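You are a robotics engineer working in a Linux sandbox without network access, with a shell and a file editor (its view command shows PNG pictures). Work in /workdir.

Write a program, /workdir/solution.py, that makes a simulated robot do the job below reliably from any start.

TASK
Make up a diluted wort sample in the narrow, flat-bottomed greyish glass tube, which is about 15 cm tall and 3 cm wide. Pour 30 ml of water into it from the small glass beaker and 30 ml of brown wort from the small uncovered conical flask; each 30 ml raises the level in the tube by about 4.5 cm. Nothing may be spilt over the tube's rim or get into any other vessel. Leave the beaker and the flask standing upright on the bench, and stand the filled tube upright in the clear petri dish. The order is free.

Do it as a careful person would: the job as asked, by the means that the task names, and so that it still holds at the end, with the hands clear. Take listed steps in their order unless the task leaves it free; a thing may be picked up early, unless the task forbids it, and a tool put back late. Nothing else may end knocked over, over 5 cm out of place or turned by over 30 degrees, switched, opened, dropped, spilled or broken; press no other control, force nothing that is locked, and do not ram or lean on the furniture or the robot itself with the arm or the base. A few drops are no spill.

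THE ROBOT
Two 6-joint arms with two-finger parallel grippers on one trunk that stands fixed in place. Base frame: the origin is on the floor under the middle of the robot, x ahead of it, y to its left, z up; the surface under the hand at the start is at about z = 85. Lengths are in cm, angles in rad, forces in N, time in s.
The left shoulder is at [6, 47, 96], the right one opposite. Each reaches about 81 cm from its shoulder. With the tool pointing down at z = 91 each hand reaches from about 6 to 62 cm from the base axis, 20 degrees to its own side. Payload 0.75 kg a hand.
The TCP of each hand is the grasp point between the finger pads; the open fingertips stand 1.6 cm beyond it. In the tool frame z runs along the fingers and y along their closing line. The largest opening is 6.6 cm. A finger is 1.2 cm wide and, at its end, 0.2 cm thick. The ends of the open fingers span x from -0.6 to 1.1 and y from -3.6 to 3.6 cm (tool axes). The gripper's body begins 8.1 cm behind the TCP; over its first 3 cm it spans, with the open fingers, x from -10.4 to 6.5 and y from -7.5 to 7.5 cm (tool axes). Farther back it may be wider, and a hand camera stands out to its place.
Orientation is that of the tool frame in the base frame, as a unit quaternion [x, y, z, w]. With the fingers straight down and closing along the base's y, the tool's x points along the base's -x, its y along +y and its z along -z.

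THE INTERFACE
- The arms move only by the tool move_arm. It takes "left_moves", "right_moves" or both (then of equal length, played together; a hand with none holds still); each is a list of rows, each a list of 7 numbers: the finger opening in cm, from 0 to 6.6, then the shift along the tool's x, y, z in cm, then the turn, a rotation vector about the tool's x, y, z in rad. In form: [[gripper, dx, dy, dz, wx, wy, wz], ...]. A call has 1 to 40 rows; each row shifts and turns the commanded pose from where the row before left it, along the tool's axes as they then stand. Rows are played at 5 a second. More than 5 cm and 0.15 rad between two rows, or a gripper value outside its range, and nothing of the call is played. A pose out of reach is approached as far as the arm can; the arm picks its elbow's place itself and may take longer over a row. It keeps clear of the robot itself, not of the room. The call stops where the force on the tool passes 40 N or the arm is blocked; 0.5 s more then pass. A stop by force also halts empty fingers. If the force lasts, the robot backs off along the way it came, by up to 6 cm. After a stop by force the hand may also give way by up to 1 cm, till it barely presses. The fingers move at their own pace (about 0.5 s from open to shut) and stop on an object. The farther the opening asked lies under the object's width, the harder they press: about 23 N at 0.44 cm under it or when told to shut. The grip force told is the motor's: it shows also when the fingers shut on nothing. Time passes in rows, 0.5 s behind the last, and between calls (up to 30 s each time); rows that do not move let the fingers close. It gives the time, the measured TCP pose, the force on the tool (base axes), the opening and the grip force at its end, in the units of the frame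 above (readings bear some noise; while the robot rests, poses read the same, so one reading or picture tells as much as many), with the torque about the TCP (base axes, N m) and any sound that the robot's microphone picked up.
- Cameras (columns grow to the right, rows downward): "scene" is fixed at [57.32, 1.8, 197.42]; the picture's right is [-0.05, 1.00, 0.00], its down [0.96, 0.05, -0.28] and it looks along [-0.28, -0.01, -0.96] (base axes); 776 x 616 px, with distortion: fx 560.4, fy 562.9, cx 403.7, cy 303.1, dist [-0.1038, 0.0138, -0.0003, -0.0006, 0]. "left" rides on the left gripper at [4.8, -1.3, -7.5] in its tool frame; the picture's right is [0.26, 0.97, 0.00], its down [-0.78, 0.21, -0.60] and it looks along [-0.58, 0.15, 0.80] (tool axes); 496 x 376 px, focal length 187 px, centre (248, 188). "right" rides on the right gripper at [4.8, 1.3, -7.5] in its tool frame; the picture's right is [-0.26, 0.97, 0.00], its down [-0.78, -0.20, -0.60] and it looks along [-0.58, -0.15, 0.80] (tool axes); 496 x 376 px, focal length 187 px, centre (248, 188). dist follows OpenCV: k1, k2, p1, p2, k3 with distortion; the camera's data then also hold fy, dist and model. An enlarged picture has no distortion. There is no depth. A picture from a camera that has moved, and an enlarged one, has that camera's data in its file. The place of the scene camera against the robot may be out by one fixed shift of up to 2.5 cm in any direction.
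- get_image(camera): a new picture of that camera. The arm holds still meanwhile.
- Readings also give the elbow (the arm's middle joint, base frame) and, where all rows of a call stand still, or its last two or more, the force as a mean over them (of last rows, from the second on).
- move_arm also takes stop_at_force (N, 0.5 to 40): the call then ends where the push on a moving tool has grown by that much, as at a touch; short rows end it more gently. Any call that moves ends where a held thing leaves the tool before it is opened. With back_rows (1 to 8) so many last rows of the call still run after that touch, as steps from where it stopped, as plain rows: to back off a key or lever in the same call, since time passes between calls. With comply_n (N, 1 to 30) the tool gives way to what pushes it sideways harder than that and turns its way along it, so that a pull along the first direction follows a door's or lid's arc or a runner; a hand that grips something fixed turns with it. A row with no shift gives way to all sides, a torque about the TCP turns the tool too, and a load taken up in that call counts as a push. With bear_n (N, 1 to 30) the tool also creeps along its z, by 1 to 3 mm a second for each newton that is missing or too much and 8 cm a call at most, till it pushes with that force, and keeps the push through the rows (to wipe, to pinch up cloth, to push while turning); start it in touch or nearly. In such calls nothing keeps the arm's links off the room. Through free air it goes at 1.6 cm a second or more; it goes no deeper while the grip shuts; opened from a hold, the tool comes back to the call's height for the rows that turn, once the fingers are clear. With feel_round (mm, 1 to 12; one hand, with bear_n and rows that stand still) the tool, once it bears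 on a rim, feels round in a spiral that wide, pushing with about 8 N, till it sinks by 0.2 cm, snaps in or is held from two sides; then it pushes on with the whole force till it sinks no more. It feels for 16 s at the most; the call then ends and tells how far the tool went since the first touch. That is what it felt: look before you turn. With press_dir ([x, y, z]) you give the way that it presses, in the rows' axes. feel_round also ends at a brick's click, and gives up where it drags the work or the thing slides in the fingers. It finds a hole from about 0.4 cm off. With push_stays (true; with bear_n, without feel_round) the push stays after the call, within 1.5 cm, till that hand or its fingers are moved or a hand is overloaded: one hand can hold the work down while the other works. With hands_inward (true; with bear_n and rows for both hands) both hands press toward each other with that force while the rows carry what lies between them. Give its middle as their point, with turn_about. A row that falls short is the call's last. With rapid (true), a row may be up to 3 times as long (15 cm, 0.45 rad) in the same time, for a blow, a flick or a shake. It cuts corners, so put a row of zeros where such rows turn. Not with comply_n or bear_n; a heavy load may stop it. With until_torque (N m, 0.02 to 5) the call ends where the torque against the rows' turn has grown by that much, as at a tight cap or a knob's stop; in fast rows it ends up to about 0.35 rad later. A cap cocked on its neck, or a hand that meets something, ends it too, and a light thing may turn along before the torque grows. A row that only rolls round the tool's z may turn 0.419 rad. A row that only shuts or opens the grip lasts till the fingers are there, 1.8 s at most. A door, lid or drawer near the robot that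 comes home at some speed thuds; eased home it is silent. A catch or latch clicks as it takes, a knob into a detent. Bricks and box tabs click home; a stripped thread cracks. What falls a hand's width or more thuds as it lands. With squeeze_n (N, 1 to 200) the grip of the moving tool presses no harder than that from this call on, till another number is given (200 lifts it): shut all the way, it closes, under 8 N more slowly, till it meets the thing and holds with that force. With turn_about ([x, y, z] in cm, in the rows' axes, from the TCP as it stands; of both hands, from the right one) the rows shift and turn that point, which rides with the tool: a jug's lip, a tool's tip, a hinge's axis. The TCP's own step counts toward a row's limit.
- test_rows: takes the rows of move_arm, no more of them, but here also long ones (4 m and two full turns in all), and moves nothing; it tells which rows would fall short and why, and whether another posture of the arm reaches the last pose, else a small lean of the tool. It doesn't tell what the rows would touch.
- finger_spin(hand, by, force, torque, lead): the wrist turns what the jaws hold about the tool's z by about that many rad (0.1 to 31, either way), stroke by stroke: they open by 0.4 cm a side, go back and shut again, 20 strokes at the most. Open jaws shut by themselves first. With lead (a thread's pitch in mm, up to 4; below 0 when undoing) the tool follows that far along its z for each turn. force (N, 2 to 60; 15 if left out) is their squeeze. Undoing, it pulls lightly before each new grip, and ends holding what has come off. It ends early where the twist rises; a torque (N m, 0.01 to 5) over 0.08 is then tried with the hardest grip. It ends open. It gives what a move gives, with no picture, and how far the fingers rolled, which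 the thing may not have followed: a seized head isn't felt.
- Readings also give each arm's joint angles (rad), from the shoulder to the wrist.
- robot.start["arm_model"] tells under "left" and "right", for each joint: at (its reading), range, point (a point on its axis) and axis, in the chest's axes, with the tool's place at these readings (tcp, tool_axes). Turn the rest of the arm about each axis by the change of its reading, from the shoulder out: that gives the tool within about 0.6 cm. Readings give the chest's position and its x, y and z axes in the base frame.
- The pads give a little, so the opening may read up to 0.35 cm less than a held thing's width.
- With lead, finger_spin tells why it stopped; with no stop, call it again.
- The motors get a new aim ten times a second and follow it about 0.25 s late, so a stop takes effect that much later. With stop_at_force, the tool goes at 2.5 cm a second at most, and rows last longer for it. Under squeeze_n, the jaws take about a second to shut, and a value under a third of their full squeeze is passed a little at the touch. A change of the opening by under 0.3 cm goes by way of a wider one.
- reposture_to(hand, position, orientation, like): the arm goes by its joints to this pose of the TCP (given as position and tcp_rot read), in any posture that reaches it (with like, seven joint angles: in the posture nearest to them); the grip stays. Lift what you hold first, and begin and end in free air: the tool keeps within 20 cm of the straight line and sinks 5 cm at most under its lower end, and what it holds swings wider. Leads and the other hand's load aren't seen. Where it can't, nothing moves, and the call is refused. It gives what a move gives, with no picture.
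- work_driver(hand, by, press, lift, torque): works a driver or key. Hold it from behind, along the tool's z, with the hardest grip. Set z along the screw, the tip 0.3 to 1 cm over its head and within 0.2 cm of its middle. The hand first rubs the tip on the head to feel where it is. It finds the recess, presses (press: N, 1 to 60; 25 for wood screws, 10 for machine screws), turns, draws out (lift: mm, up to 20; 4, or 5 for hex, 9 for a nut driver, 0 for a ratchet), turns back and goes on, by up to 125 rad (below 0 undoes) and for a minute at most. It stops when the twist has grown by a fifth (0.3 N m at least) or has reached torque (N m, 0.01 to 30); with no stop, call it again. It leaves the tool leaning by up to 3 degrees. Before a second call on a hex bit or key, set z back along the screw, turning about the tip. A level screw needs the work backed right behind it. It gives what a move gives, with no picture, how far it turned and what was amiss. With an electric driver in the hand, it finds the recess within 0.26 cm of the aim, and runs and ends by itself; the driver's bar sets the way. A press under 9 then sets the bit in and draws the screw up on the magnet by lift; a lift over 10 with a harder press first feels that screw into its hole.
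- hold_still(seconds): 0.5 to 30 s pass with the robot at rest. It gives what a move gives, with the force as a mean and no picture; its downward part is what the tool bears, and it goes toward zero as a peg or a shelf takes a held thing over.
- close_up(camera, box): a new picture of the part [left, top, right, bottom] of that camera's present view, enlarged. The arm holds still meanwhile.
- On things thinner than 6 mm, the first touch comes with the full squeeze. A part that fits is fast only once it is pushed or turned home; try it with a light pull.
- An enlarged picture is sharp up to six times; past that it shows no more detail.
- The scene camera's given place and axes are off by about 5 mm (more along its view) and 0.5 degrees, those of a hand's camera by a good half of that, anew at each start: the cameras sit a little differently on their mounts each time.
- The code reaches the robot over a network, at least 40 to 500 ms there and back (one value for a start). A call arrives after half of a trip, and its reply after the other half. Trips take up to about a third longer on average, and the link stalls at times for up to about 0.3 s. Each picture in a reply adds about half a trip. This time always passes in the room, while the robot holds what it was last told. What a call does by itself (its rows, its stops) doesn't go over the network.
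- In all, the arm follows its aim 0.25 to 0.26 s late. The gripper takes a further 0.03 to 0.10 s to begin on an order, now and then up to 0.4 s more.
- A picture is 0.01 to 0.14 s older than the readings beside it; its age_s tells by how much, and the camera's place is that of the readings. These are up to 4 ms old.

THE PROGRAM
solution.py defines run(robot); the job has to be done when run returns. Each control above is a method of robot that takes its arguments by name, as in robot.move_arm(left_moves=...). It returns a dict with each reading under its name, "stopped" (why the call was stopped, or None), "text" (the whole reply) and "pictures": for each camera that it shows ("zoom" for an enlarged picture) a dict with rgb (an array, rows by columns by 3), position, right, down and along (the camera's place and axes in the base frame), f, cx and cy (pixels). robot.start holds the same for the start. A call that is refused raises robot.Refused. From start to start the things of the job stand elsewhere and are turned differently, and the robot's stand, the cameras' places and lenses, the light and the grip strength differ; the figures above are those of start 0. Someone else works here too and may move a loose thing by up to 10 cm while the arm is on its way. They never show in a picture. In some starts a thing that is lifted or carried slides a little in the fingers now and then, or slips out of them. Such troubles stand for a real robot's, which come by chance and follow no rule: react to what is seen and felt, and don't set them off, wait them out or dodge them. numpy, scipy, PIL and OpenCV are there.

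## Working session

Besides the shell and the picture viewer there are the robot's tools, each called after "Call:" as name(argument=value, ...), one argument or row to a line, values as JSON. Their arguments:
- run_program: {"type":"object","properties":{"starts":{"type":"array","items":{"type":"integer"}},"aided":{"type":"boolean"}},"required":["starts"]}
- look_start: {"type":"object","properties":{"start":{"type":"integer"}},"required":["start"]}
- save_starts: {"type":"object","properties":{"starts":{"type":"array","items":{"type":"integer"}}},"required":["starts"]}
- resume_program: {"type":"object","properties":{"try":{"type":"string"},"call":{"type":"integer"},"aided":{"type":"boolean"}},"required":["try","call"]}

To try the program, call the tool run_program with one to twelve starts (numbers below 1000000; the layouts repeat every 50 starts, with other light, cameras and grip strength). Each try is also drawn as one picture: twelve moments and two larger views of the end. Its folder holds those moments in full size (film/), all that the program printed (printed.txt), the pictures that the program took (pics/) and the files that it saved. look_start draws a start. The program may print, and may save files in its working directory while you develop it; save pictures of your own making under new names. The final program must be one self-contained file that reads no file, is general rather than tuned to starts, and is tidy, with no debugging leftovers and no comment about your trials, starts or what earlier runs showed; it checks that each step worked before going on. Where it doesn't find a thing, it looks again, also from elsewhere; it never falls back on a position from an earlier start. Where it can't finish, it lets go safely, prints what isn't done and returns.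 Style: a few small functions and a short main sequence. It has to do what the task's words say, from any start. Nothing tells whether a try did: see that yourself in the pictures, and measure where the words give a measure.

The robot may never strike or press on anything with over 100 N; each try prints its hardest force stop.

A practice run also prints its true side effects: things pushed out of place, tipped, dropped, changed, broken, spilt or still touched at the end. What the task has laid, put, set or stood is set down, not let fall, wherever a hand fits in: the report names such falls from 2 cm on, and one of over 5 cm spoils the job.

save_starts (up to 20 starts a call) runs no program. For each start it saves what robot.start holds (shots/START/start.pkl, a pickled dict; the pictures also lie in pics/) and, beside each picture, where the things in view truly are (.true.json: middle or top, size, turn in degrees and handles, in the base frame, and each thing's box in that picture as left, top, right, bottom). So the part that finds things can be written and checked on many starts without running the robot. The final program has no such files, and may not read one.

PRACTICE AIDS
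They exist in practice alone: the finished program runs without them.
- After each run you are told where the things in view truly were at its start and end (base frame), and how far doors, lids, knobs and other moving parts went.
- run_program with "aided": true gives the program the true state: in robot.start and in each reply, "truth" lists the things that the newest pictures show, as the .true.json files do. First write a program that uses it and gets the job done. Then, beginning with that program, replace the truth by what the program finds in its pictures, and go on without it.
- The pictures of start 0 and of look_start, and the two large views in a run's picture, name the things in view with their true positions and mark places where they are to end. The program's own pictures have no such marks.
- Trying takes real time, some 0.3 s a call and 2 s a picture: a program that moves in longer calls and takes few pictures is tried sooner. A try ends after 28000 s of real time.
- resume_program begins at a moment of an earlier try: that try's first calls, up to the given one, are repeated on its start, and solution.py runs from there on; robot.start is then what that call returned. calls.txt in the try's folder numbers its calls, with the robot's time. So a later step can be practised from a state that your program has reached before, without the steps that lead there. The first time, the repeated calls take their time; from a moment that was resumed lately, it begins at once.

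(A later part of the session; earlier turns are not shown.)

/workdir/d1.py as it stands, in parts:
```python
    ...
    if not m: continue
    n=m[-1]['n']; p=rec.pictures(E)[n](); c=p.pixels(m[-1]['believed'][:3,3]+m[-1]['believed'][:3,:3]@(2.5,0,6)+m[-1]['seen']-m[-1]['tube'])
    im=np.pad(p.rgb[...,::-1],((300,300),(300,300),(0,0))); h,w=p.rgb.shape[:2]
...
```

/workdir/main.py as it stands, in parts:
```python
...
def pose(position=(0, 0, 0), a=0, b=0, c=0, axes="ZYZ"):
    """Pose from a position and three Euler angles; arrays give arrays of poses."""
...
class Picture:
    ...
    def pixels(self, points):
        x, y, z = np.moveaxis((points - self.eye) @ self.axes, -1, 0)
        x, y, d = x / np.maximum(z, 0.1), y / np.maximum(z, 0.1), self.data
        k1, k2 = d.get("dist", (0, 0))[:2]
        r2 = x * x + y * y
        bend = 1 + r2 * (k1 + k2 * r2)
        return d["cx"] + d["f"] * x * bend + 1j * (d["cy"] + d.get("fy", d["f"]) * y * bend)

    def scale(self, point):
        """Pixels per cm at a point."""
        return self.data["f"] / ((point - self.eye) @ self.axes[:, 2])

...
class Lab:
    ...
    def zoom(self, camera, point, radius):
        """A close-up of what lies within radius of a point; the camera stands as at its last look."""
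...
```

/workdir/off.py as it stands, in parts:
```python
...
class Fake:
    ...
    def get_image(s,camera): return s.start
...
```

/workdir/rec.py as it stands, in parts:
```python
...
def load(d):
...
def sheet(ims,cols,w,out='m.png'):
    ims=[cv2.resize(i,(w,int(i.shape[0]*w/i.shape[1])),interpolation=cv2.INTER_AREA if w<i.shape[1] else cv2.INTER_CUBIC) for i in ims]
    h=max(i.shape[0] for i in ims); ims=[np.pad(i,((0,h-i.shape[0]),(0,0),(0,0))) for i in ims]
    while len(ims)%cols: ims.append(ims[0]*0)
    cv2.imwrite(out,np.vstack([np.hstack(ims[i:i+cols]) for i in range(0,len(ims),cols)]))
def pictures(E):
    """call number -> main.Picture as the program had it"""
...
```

View /workdir/m.png

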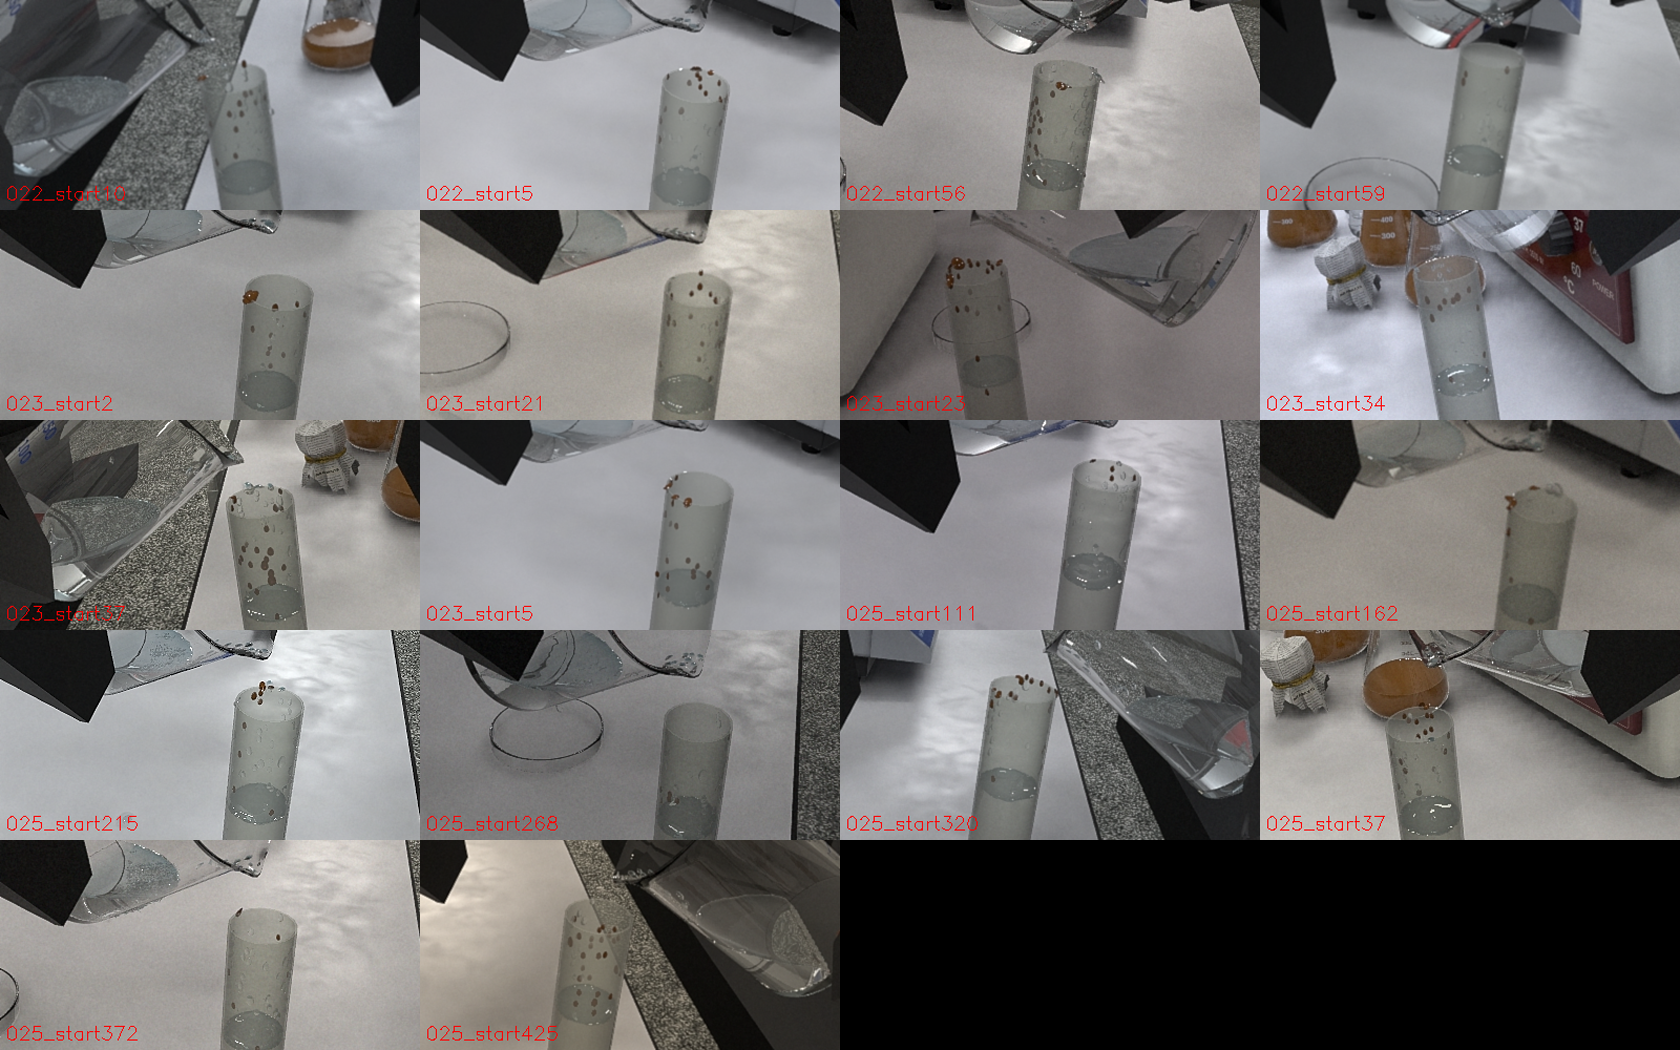

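```bash
cd /workdir && sed -n 236,256p runs/025_start372/calls.txt | tr '\n' '|'; python3 - <<'E'
import rec
E=rec.load('runs/025_start372')
for e in E:
    if 'kw' in e and 217<=e['n']<=256 and e['call']!='close_up': r=e['read']; print(e['n'],e['call'],r['right_grip_width'],r['right_gripper_force'],r['right_contact_force'],r['right_wrist_torque'])
print([e['kw'] for e in E if e['n']==235 and 'kw' in e])
E
cat > solution.py <<'E'
import sys; sys.path.insert(0,'/workdir')
import rec, numpy as np
def run(robot):
    C={e['n']:e for e in rec.load('/workdir/runs/025_start372') if 'kw' in e}
    b=np.array(C[235]['kw']['box']); c=(b[:2]+b[2:])/2; h=(b[2:]-b[:2])/2
    c=c+h*(0.0,-0.1); box=np.r_[c-.5*h,c+.5*h].tolist()
    robot.get_image(camera='left'); robot.close_up(camera='left',box=box)
    for n in (249,250):
        getattr(robot,C[n]['call'])(**C[n]['kw']); robot.close_up(camera='left',box=box)
    for i in range(3): robot.close_up(camera='left',box=box)
E
```

```text
236 496.6 s close_up|237 498.6 s move_arm|238 500.3 s move_arm|239 501.4 s move_arm|240 510.3 s move_arm|241 513.2 s move_arm|242 516.0 s hold_still|243 517.8 s move_arm|244 519.5 s move_arm|245 522.4 s hold_still|246 522.7 s close_up|247 525.8 s hold_still|248 526.2 s close_up|249 528.5 s move_arm|250 536.0 s move_arm|251 538.9 s hold_still|252 540.6 s move_arm|253 542.5 s move_arm|254 545.4 s hold_still|255 545.7 s close_up|256 548.8 s hold_still|217 move_arm 5.11 0.0 [0.7, 1.8, 1.2] [-0.1, 0.09, -0.08]
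218 move_arm 0.43 28.0 [-0.2, 0.6, 2.1] [-0.03, -0.21, 0.01]
219 move_arm 0.43 28.8 [-13.9, -9.5, -12.0] [0.11, -0.31, 0.06]
220 move_arm 0.43 28.2 [4.5, 4.8, 4.5] [-0.25, 0.15, -0.28]
221 move_arm 0.43 27.9 [8.8, 11.2, 3.9] [-0.15, 0.08, -0.22]
222 move_arm 0.43 28.0 [5.0, 5.9, 1.2] [0.0, 0.09, -0.06]
223 move_arm 0.43 28.4 [4.3, 4.9, 0.2] [0.02, 0.14, 0.01]
224 get_image 0.43 28.4 [4.3, 4.9, 0.2] [0.02, 0.14, 0.01]
226 move_arm 0.43 28.2 [11.4, 20.1, 0.3] [0.02, 0.15, 0.03]
227 move_arm 0.43 27.5 [7.3, 10.6, -5.2] [0.14, -0.09, 0.32]
228 move_arm 0.43 27.9 [7.6, 15.7, -1.2] [-0.23, 0.08, -0.29]
229 move_arm 0.43 28.1 [2.7, 5.8, -1.0] [-0.04, -0.1, -0.01]
231 hold_still 0.43 28.5 [1.7, 4.4, -2.4] [-0.1, -0.04, -0.14]
233 hold_still 0.43 28.2 [3.3, 7.2, -0.7] [-0.07, -0.02, -0.04]
237 move_arm 0.4 28.1 [2.4, 4.5, -8.3] [-0.24, -0.01, -0.34]
238 move_arm 0.4 28.2 [2.7, 2.5, 3.3] [0.18, 0.14, 0.3]
239 move_arm 0.4 28.1 [1.8, 0.0, 2.8] [0.19, 0.18, 0.3]
240 move_arm 0.4 28.2 [1.7, -1.7, 2.4] [0.17, 0.21, 0.33]
241 move_arm 0.4 28.2 [1.6, 0.4, 3.9] [0.15, 0.25, 0.32]
242 hold_still 0.4 27.8 [2.5, 1.0, 3.0] [0.12, 0.16, 0.32]
243 move_arm 0.36 28.0 [-1.9, 0.7, -9.7] [-0.16, -0.08, -0.3]
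244 move_arm 0.36 27.6 [-1.2, 0.8, -9.0] [-0.15, -0.05, -0.17]
245 hold_still 0.36 28.1 [1.2, 3.5, -7.9] [-0.12, -0.05, -0.1]
247 hold_still 0.36 28.2 [1.7, 3.9, -6.4] [-0.05, -0.01, -0.07]
249 move_arm 0.36 28.2 [1.9, 2.2, 4.0] [0.17, 0.22, 0.28]
250 move_arm 0.36 28.4 [1.5, -1.0, 2.7] [0.1, 0.27, 0.31]
251 hold_still 0.36 27.6 [-0.8, -2.5, 1.2] [0.1, 0.2, 0.18]
252 move_arm 0.36 27.9 [-2.0, 0.3, -8.5] [-0.19, -0.11, -0.35]
253 move_arm 0.36 28.7 [-1.0, 1.6, -9.4] [-0.18, -0.03, -0.27]
254 hold_still 0.36 28.6 [0.6, 2.5, -7.4] [-0.13, -0.02, -0.25]
256 hold_still 0.36 28.0 [1.5, 4.4, -6.0] [-0.18, -0.04, -0.2]
[{'camera': 'left', 'box': [199.77037358516316, 127.77545600260694, 361.2971763319182, 250.22319356869545]}]
```

Call:
resume_program(
  try="025_start372",
  call=248,
  aided=true,
)

```text
start 372: the program ran to its end; ended at 540 s after 9 calls; force stops 0; side effects: beaker tipped; beaker is still touched; picture: runs/026_start372/film.png
truly, at the start (base frame, cm): small beaker middle [44.1, -1.7, 89.8], turned 171.0 degrees; comparison tube middle [40.4, 8.2, 92.5], turned -130.0 degrees; culture bench top [55.0, -40.0, 85.0], turned -180.0 degrees; small wort flask middle [42.9, 20.4, 92.1], turned 102.0 degrees; petri dish middle [61.1, -13.0, 85.7], turned 94.0 degrees; paper cover middle [35.5, 59.6, 101.3], turned -177.0 degrees; paper cover middle [47.2, 43.0, 101.0], turned -177.0 degrees; paper cover middle [47.1, 54.5, 100.9], turned -155.0 degrees; large wort flask middle [35.5, 59.6, 93.8], turned -177.0 degrees; paper cover middle [47.4, 67.5, 100.9], turned -157.0 degrees; large wort flask middle [47.2, 43.0, 93.8], turned -177.0 degrees; large water flask middle [47.1, 54.5, 93.8], turned -155.0 degrees; paper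 cover middle [39.3, 32.3, 89.3], turned 180.0 degrees; large water flask middle [47.4, 67.5, 93.8], turned -157.0 degrees; bath lid middle [64.8, 47.1, 104.4], turned -160.0 degrees; bath ring middle [64.8, 47.1, 103.2], turned -180.0 degrees
truly, at the end (base frame, cm): small beaker middle [45.6, -7.3, 103.4], turned -40.0 degrees; comparison tube middle [39.8, -5.2, 92.5], turned -130.0 degrees; culture bench top [55.0, -40.0, 85.0], turned -180.0 degrees; small wort flask middle [43.2, 19.5, 92.1], turned 102.0 degrees; petri dish middle [61.1, -13.0, 85.7], turned 94.0 degrees; bath power button middle [55.4, 6.7, 95.2], slid to -0.0 (shut 0.0, open 0.2); bath temperature dial middle [54.7, 12.4, 94.9], turned to 0.0 degrees (shut 0.0, open 300.0); bath lid middle [64.8, 11.9, 104.4], turned -132.0 degrees; bath ring middle [64.8, 11.9, 103.2], turned -180.0 degrees; paper cover middle [39.3, 32.3, 89.3], turned 180.0 degrees; bath lid middle [64.8, 29.5, 104.4], turned -126.0 degrees; bath ring middle [64.8, 29.5, 103.2], turned -180.0 degrees; paper cover middle [47.2, 43.0, 101.0], turned -177.0 degrees; large wort flask middle [47.2, 43.0, 93.8], turned -177.0 degrees; bath lid middle [79.6, 11.9, 104.4], turned -155.0 degrees; bath ring middle [79.6, 11.9, 103.2], turned -180.0 degrees
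truly, parts that move: bath temperature dial turns from 0 (shut) to 300 (open) degrees: 0 at the start, 0 to 0 on the way, 0 at the end; hot plate dial turns from 0 (shut) to 270 (open) degrees: 0 at the start, 0 to 0 on the way, 0 at the end; second bench drawer slides from 0 (shut) to 360 (open) mm: 30 at the start, 30 to 30 on the way, 30 at the end; bath power button slides from 0 (shut) to 2 (open) mm: -0 at the start, -0 to -0 on the way, -0 at the end
```

```bash
cd /workdir && cat > sp.py <<'E'
import sys,glob,cv2,rec
fs=sorted(glob.glob(f'runs/{sys.argv[1]}/pics/*zoom.png'))
rec.sheet([cv2.imread(f)[::-1,::-1] for f in fs][:int(sys.argv[4]) if len(sys.argv)>4 else 99],int(sys.argv[2]),int(sys.argv[3]))
E
python3 sp.py 026_start372 3 560
```

```text
(no output)
```

View /workdir/m.png

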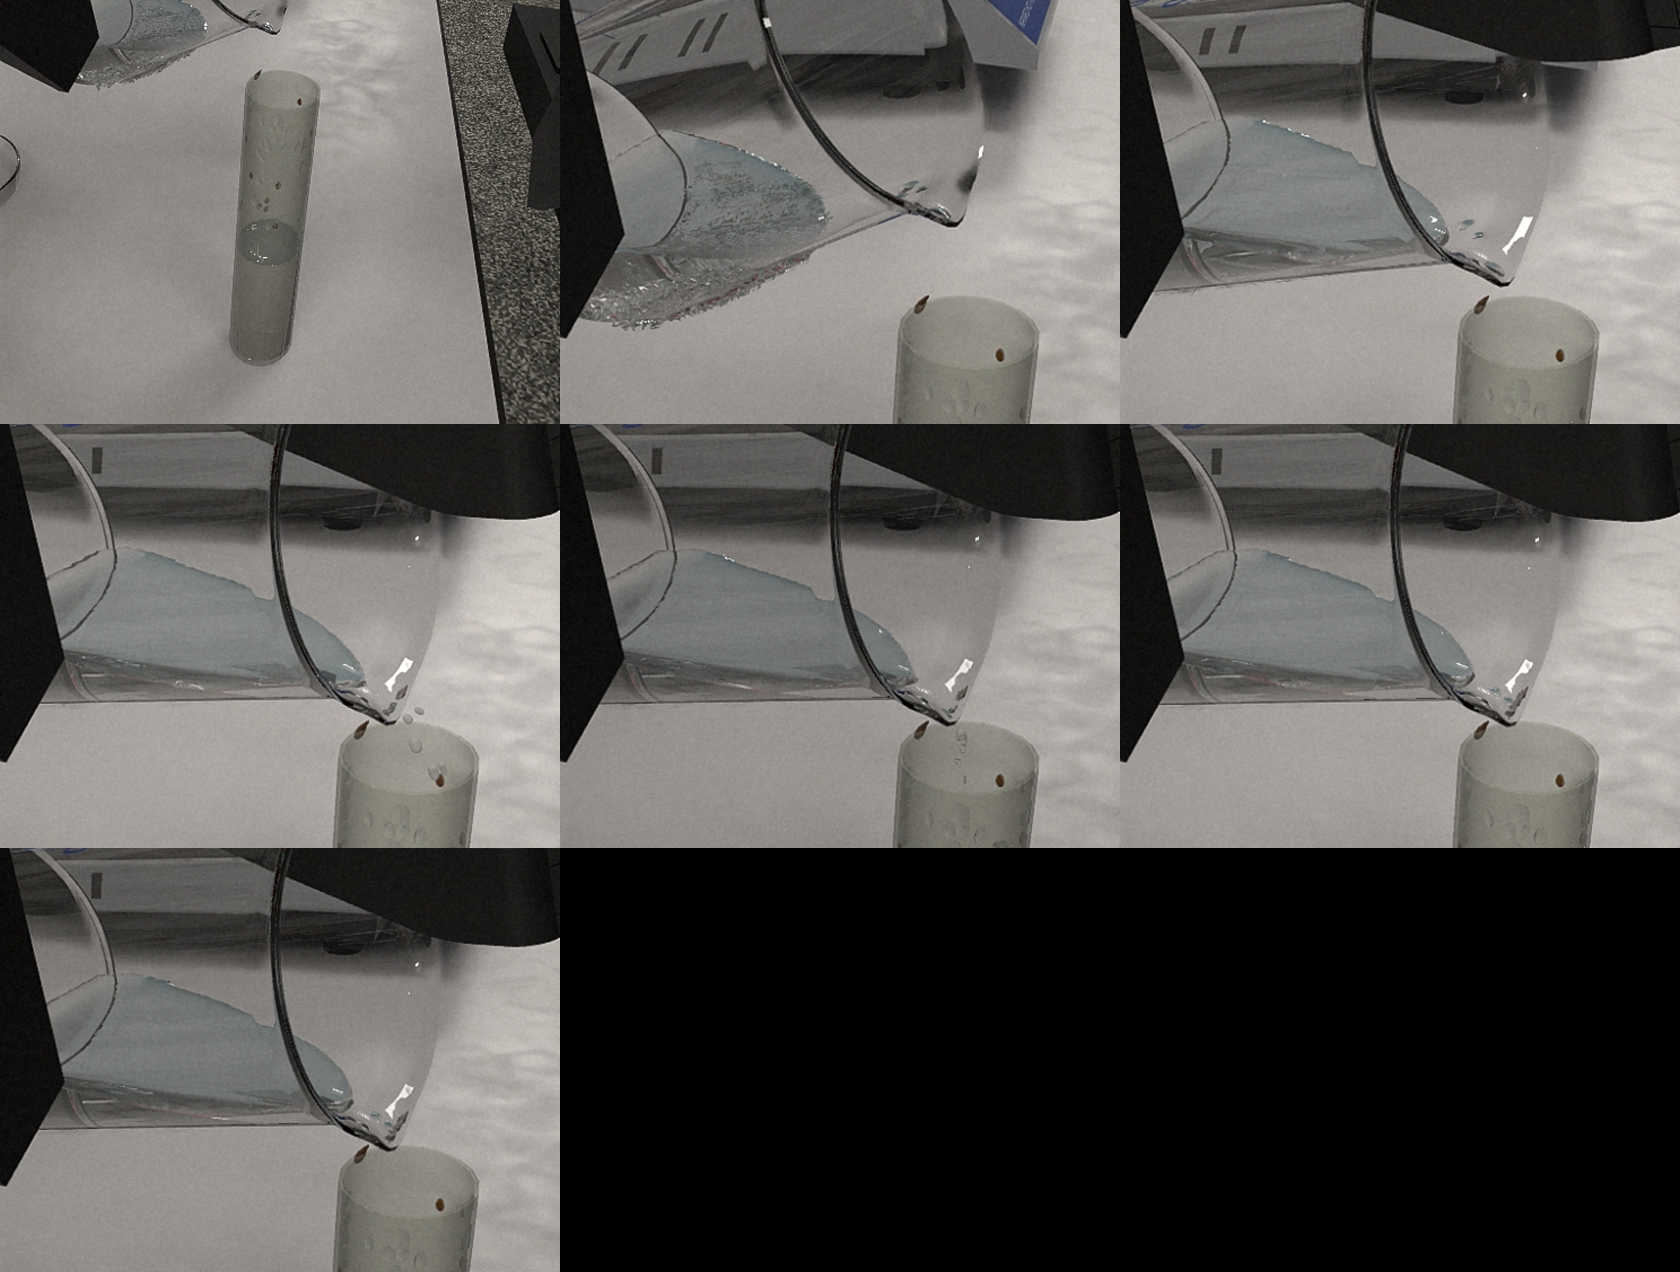

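```bash
cd /workdir && python3 - <<'E'
import rec,glob,numpy as np,itertools
for d in sorted(glob.glob('runs/01[6-9]*')+glob.glob('runs/02[2-5]*')):
    try: E=rec.load(d)
    except Exception as x: continue
    M=[e for e in E if e.get('glass')=='beaker']
    g=[e for e in M if e['mark']=='gripped']
    if not g or not any(e['mark']=='measured' for e in M): continue
    g=g[-1]; n1=([e['n'] for e in M if e['n']>g['n'] and e['mark'].startswith('down')]+[999])[0]; a=g['arm']
    R=[e['read'] for e in E if 'kw' in e and g['n']<=e['n']<n1-3]
    b=g['believed']; t=g['truth']['beaker']; yaw=np.degrees(np.arctan2(b[1,0],b[0,0]))
    dz=t['centre'][2]-b[2,3]-4.75
    print(d[5:].replace('start',''),'spin %d'%round((t['yaw']-yaw)%360-180),'dz %.1f'%dz,'F %.0f'%np.median([r[a+'_gripper_force'] for r in R]),*[k for k,_ in itertools.groupby(r[a+'_grip_width'] for r in R)][:8],end=' | ')
E
cat > d2.py <<'E'
"""water surface in the beaker at the measure picture and the last gauge picture"""
import rec,glob,sys,numpy as np,cv2
ims=[]
for d in sorted(sum((glob.glob('runs/'+p+'*') for p in sys.argv[1:]),[])):
    try: E=rec.load(d)
    except Exception as x: continue
    m=[e for e in E if e.get('mark','').startswith('final') and e.get('glass')=='beaker']
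    if not m: continue
    m=m[-1]; p=rec.pictures(E)[m['n']](); P=m['believed'][:3,3]+m['believed'][:3,:3]@(2,0,3.5)+m['seen']-m['tube']; c=p.pixels(P); r=int(4.5*p.scale(P))
    im=np.pad(p.rgb[...,::-1],((300,300),(300,300),(0,0))); x=int(c.real)+300; y=min(int(c.imag),376-r//2)+300
    im=cv2.resize(im[y-r//2-8:y+r//2,x-r:x+r][::-1,::-1],(330,190),interpolation=cv2.INTER_CUBIC); cv2.putText(im,d[5:],(5,185),0,.5,(0,0,255),1); ims.append(im)
rec.sheet(ims,5,330)
E
python3 d2.py 022 023 025
```

```text
016_1 spin 7 dz -0.2 F 33 0.62 0.59 0.57 | 016_17 spin -4 dz 0.3 F 26 0.38 0.35 0.34 0.3 | 016_24 spin 4 dz 0.3 F 33 0.37 0.34 0.31 | 016_4 spin 5 dz 0.1 F 29 0.38 0.34 0.36 0.32 0.29 | 016_8 spin 0 dz 0.2 F 33 0.44 0.43 0.42 0.43 0.42 | 017_1 spin 1 dz 0.2 F 33 0.38 | 017_10 spin 4 dz 0.3 F 23 0.43 0.42 0.43 0.42 0.41 0.4 | 017_13 spin -4 dz 0.3 F 33 0.38 0.36 0.38 0.36 | 017_14 spin 1 dz 0.3 F 33 0.4 | 017_2 spin 2 dz 0.1 F 32 0.39 | 017_30 spin -7 dz 0.1 F 33 0.36 0.32 0.29 0.32 0.29 0.27 | 017_32 spin 2 dz 0.3 F 33 0.4 0.37 | 017_5 spin 6 dz 0.2 F 30 0.35 0.3 | 018_10 spin 1 dz 0.3 F 23 0.46 0.45 0.44 0.43 0.42 | 018_13 spin -4 dz 0.3 F 33 0.36 | 018_14 spin 2 dz 0.4 F 33 0.4 | 018_17 spin -2 dz 0.1 F 26 0.38 0.37 | 018_2 spin 8 dz 0.1 F 32 0.34 0.35 0.34 | 018_28 spin 1 dz 0.1 F 33 0.4 0.36 | 019_10 spin 1 dz 0.2 F 23 0.47 0.46 0.45 | 019_17 spin -4 dz 0.0 F 26 0.38 | 019_2 spin 3 dz 0.1 F 32 0.39 | 019_28 spin 0 dz 0.3 F 33 0.4 | 022_10 spin 3 dz 0.0 F 23 0.63 0.62 0.61 0.6 | 022_5 spin 3 dz -0.1 F 30 0.4 0.38 | 022_56 spin 9 dz 0.2 F 27 0.68 0.58 | 022_59 spin 5 dz 0.3 F 33 0.59 0.55 0.59 | 023_2 spin 2 dz 0.1 F 32 0.45 0.44 0.43 0.42 | 023_21 spin 3 dz 0.2 F 28 0.43 0.39 | 023_23 spin 8 dz 0.4 F 33 0.48 0.46 0.48 0.46 0.44 0.4 | 023_34 spin -10 dz 0.3 F 33 0.71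 0.69 0.67 0.66 0.67 0.66 0.64 0.63 | 023_37 spin 16 dz 0.4 F 21 0.71 0.55 0.54 0.5 0.49 | 023_5 spin 5 dz 0.3 F 30 0.38 0.35 0.33 | 025_111 spin 7 dz 0.2 F 33 0.43 0.42 0.4 0.42 0.4 | 025_162 spin 10 dz 0.3 F 30 0.36 0.34 0.36 0.34 0.36 0.34 0.36 | 025_215 spin 1 dz 0.2 F 33 0.46 0.39 | 025_268 spin 2 dz 0.3 F 33 0.65 0.61 0.58 | 025_320 spin -4 dz 0.2 F 21 0.42 | 025_37 spin 4 dz 0.1 F 21 0.41 0.38 0.37 | 025_372 spin -1 dz -0.2 F 28 0.43 0.4 0.36 | 025_425 spin -7 dz 0.3 F 33 0.71 0.61 0.54 0.46 0.37 | 
```

View /workdir/m.png

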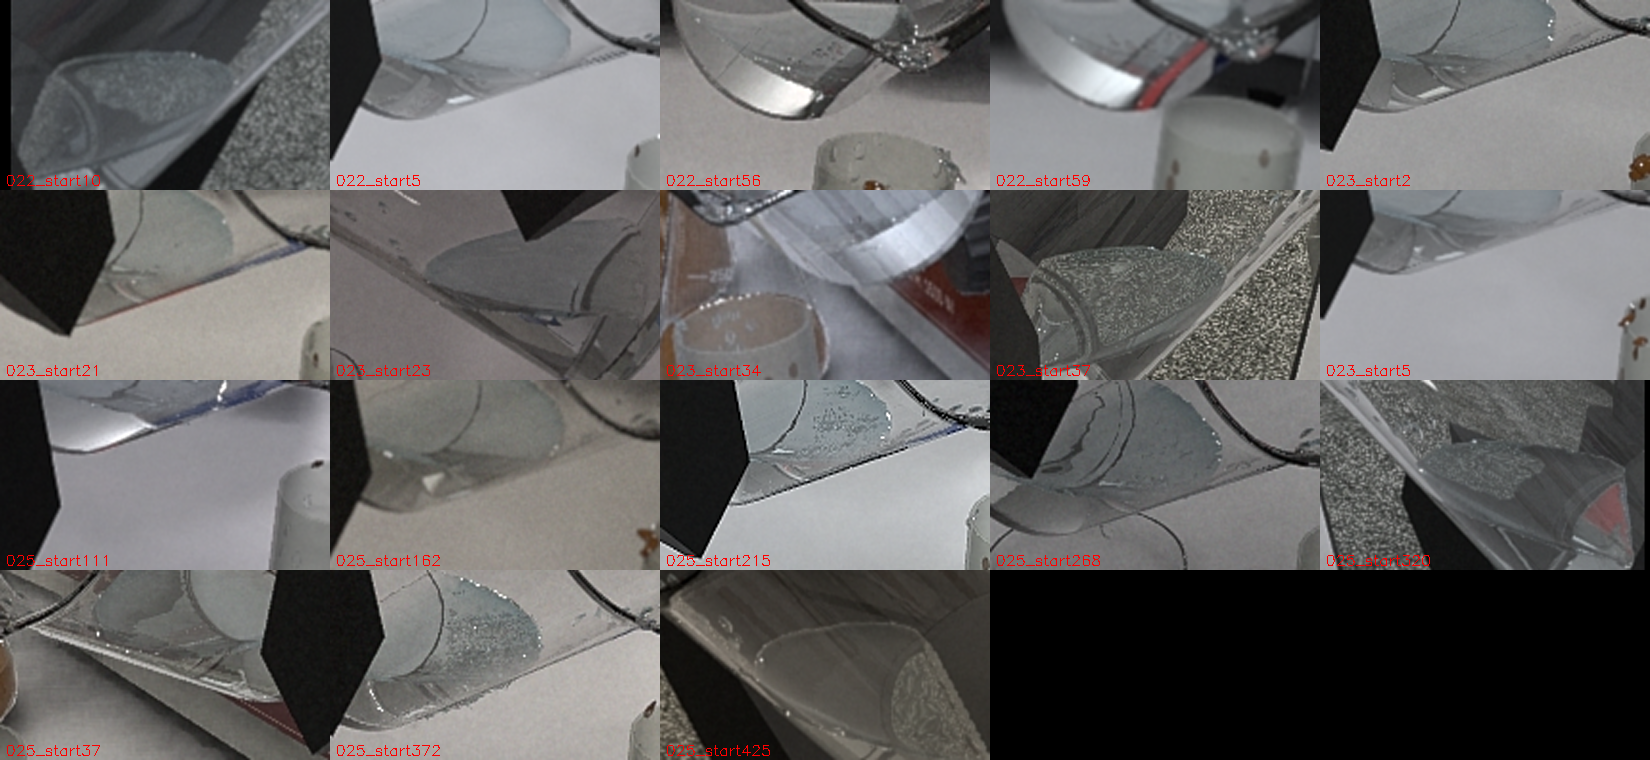

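```bash
cd /workdir && cat > solution.py <<'E'
import sys; sys.path.insert(0,'/workdir')
import rec, numpy as np
def run(robot):
    C={e['n']:e for e in rec.load('/workdir/runs/025_start372') if 'kw' in e}
    b=np.array(C[235]['kw']['box']); c=(b[:2]+b[2:])/2; h=(b[2:]-b[:2])/2
    c=c+h*(0.1,-0.1); box=np.r_[c-.5*h,c+.5*h].tolist()
    def shot(tag,r):
        p=robot.close_up(camera='left',box=box); t=[t for t in p['truth'] if 'beaker' in t['name']][0]
        print(tag,r['right_grip_width'],r['right_gripper_force'],t['centre'],t['yaw'],t['tilt'])
    robot.get_image(camera='left')
    for n in (24,20,17,14,11,200):
        r=robot.move_arm(right_moves=[[0]*7]*6,squeeze_n=n); shot(n,r)
E
```

```text
(no output)
```

Call:
resume_program(
  try="025_start372",
  call=248,
  aided=true,
)

```text
start 372: the program ran to its end; ended at 543 s after 13 calls; force stops 0; side effects: beaker tipped; spilled 12 ml or g; beaker is still touched; something was spilt; picture: runs/027_start372/film.png
truly, at the start (base frame, cm): small beaker middle [44.1, -1.7, 89.8], turned 171.0 degrees; comparison tube middle [40.4, 8.2, 92.5], turned -130.0 degrees; culture bench top [55.0, -40.0, 85.0], turned -180.0 degrees; small wort flask middle [42.9, 20.4, 92.1], turned 102.0 degrees; petri dish middle [61.1, -13.0, 85.7], turned 94.0 degrees; paper cover middle [35.5, 59.6, 101.3], turned -177.0 degrees; paper cover middle [47.2, 43.0, 101.0], turned -177.0 degrees; paper cover middle [47.1, 54.5, 100.9], turned -155.0 degrees; large wort flask middle [35.5, 59.6, 93.8], turned -177.0 degrees; paper cover middle [47.4, 67.5, 100.9], turned -157.0 degrees; large wort flask middle [47.2, 43.0, 93.8], turned -177.0 degrees; large water flask middle [47.1, 54.5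, 93.8], turned -155.0 degrees; paper cover middle [39.3, 32.3, 89.3], turned 180.0 degrees; large water flask middle [47.4, 67.5, 93.8], turned -157.0 degrees; bath lid middle [64.8, 47.1, 104.4], turned -160.0 degrees; bath ring middle [64.8, 47.1, 103.2], turned -180.0 degrees
truly, at the end (base frame, cm): small beaker middle [46.2, -7.3, 103.9], turned -33.0 degrees; comparison tube middle [39.8, -5.2, 92.5], turned -130.0 degrees; culture bench top [55.0, -40.0, 85.0], turned -180.0 degrees; small wort flask middle [43.2, 19.5, 92.1], turned 102.0 degrees; petri dish middle [61.1, -13.0, 85.7], turned 94.0 degrees; bath power button middle [55.4, 6.7, 95.2], slid to -0.0 (shut 0.0, open 0.2); bath temperature dial middle [54.7, 12.4, 94.9], turned to 0.0 degrees (shut 0.0, open 300.0); bath lid middle [64.8, 11.9, 104.4], turned -132.0 degrees; bath ring middle [64.8, 11.9, 103.2], turned -180.0 degrees; paper cover middle [39.3, 32.3, 89.3], turned 180.0 degrees; bath lid middle [64.8, 29.5, 104.4], turned -126.0 degrees; bath ring middle [64.8, 29.5, 103.2], turned -180.0 degrees; paper cover middle [47.2, 43.0, 101.0], turned -177.0 degrees; large wort flask middle [47.2, 43.0, 93.8], turned -177.0 degrees; bath lid middle [79.6, 11.9, 104.4], turned -155.0 degrees; bath ring middle [79.6, 11.9, 103.2], turned -180.0 degrees
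truly, parts that move: bath power button slides from 0 (shut) to 2 (open) mm: -0 at the start, -0 to -0 on the way, -0 at the end; bath temperature dial turns from 0 (shut) to 300 (open) degrees: 0 at the start, 0 to 0 on the way, 0 at the end
24 0.36 27.6 [46.2, -7.3, 103.5] -33.0 56
20 0.4 17.4 [46.2, -7.3, 103.6] -33.0 56
17 0.4 17.3 [46.2, -7.3, 103.7] -33.0 56
14 0.4 14.2 [46.2, -7.3, 103.8] -33.0 56
11 0.4 11.7 [46.2, -7.3, 103.8] -33.0 56
200 0.36 28.3 [46.2, -7.3, 103.8] -33.0 56
```

```bash
cd /workdir && python3 sp.py 027_start372 4 400
```

```text
(no output)
```

View /workdir/m.png

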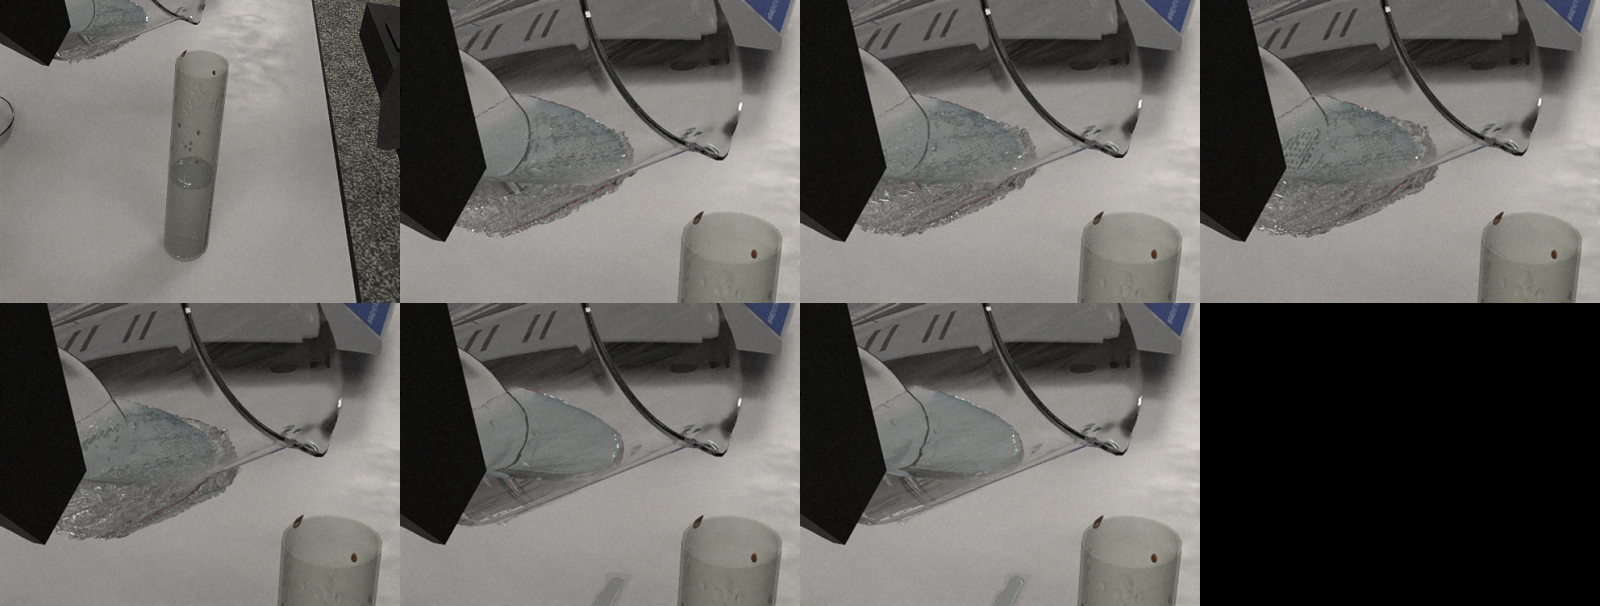

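```bash
cd /workdir && cat > cr.py <<'E'
"""creep of held vessels in pauses"""
import rec,glob,sys,numpy as np,main as M
from scipy.spatial.transform import Rotation as R
def T(r,a):
    t=M.pose(r[a+'_position']); t[:3,:3]=R.from_quat(r[a+'_tcp_rot']).as_matrix(); return t
for d in sorted(sum((glob.glob('runs/'+p+'*') for p in sys.argv[1:]),[])):
    E=rec.load(d); held=None; o=[]; first=last=None
    for e in E:
        if e.get('mark')=='gripped':
            held=e['glass']; a=e['arm']; P=(np.linalg.inv(e['tool'])@e['believed']@(1.5,0,3,1)); first=None; o.append('| '+held[0])
        elif e.get('mark','').startswith('down'): held=None
        elif held and 'kw' in e:
            rows=e['kw'].get(a+'_moves')
            if rows is not None and len(rows)>1:
                if first and last['clock']-first['clock']>2.5:
                    v=((T(last,a)-T(first,a))@P)[:3]; o.append('%.0fs %.2f/%+.2f'%(last['clock']-first['clock'],np.hypot(*v[:2]),v[2]))
                first=e['read']
            elif rows is not None: first=e['read']
            last=e['read']
    print(d[5:].replace('start',''),' '.join(o).replace('0.','.'))
E
python3 cr.py 023 025
```

```text
023_2 | b | t | f 6s .14/+.12 6s .03/+.04 6s .04/+.21 5s .02/+.14 | b 4s .06/+.03 6s .04/+.08 3s .03/-.05 6s .09/+.10 3s .04/-.13 6s .17/+.21 3s .03/-.02 6s .14/+.09 4s .05/+.01 | t
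023_21 | b | t | f | f 5s .11/+.09 6s .09/-.03 5s .01/+.22 4s .02/+.17 | b 5s .02/-.21 6s .07/-.01 3s .04/-.10 6s .12/+.35 3s .03/-.08 5s .10/+.34 3s .07/-.12 5s .13/+.31 4s .03/+.16 | t
023_23 | t | f 8s .05/+.03 7s .04/+.09 6s .08/+.06 7s .01/+.07 | b 6s .09/+.07 7s .04/+.06 3s .03/+.05 6s .09/+.10 3s .05/+.01 6s .08/+.04 3s .05/+.00 6s .08/-.03 6s .07/+.07 | t
023_34 | t | f 8s .06/+.32 6s .03/+.05 6s .04/+.26 7s .01/+.17 | b 8s .10/-.02 6s .03/+.14 3s .02/-.02 6s .08/+.33 3s .01/-.01 5s .11/+.24 7s .04/+.20 | t
023_37 | b | b | t | f 7s .05/+.42 6s .10/-.08 6s .06/+.23 6s .03/+.16 | b 8s .07/+.03 6s .01/+.08 3s .03/-.02 9s .06/+.12 3s .01/-.04 6s .06/+.11 3s .03/+.00 6s .05/+.10 7s .05/+.19 | t
023_5 | b | t | f 6s .11/+.06 5s .04/+.06 5s .06/+.23 5s .02/+.18 | b 5s .05/+.06 5s .02/+.12 3s .03/+.02 5s .07/+.05 3s .03/+.03 5s .07/+.07 3s .04/+.04 5s .07/+.02 4s .03/-.05 | t
025_111 | b | t | f 6s .14/-.00 6s .03/-.03 6s .07/+.29 6s .03/+.23 | b 6s .09/-.22 6s .01/+.11 3s .08/-.10 6s .12/+.30 3s .03/-.08 6s .05/+.30 3s .04/-.07 6s .08/+.30 5s .03/+.17 | t
025_162 | t | f 6s .14/+.08 6s .03/+.10 5s .06/+.16 5s .03/+.13 | b 5s .06/+.03 6s .07/+.13 3s .02/+.03 5s .10/+.08 3s .02/+.00 5s .08/+.11 3s .04/-.01 5s .07/+.09 4s .04/+.01 | t
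025_215 | b | t | f 6s .13/+.06 5s .04/+.13 5s .09/+.05 5s .05/+.11 | b 5s .05/-.04 5s .03/+.13 5s .09/+.35 5s .07/+.32 5s .07/+.29 4s .05/+.15 | t
025_268 | t | f 4s .12/+.16 6s .09/+.16 6s .04/+.17 3s .01/+.07 | b 4s .03/+.10 6s .05/+.11 3s .02/-.09 6s .05/+.33 3s .05/-.07 6s .11/+.37 3s .04/-.10 6s .05/+.30 4s .04/+.14 | t
025_320 | t | f 6s .19/+.07 7s .02/+.15 7s .05/+.27 5s .06/+.13 | b 9s .13/+.08 7s .05/+.05 3s .02/+.00 7s .08/+.06 3s .04/+.02 7s .05/+.05 3s .04/+.01 6s .01/+.16 8s .03/+.11 | t
025_37 | b | t | f 7s .17/+.07 6s .07/+.10 6s .18/+.30 6s .01/+.08 | b 5s .03/+.14 9s .04/+.27 3s .04/+.03 6s .07/+.07 3s .03/+.04 6s .08/-.00 3s .05/+.02 6s .05/+.08 4s .02/-.02 | t
025_372 | b | t | f 7s .21/+.12 7s .06/+.20 6s .11/+.25 6s .05/+.20 | b 6s .05/+.00 7s .17/+.03 3s .03/-.09 6s .07/+.41 3s .01/-.07 6s .12/+.34 3s .06/-.05 6s .15/+.47 3s .02/-.04 6s .09/+.35 5s .04/+.17 | t
025_425 | t | f 6s .05/+.13 5s .05/+.01 5s .06/+.08 5s .05/+.05 5s .01/+.10 | b 7s .12/+.10 5s .03/+.10 5s .05/+.07 5s .05/+.00 3s .03/+.03 5s .04/+.05 6s .04/+.08 | t
```

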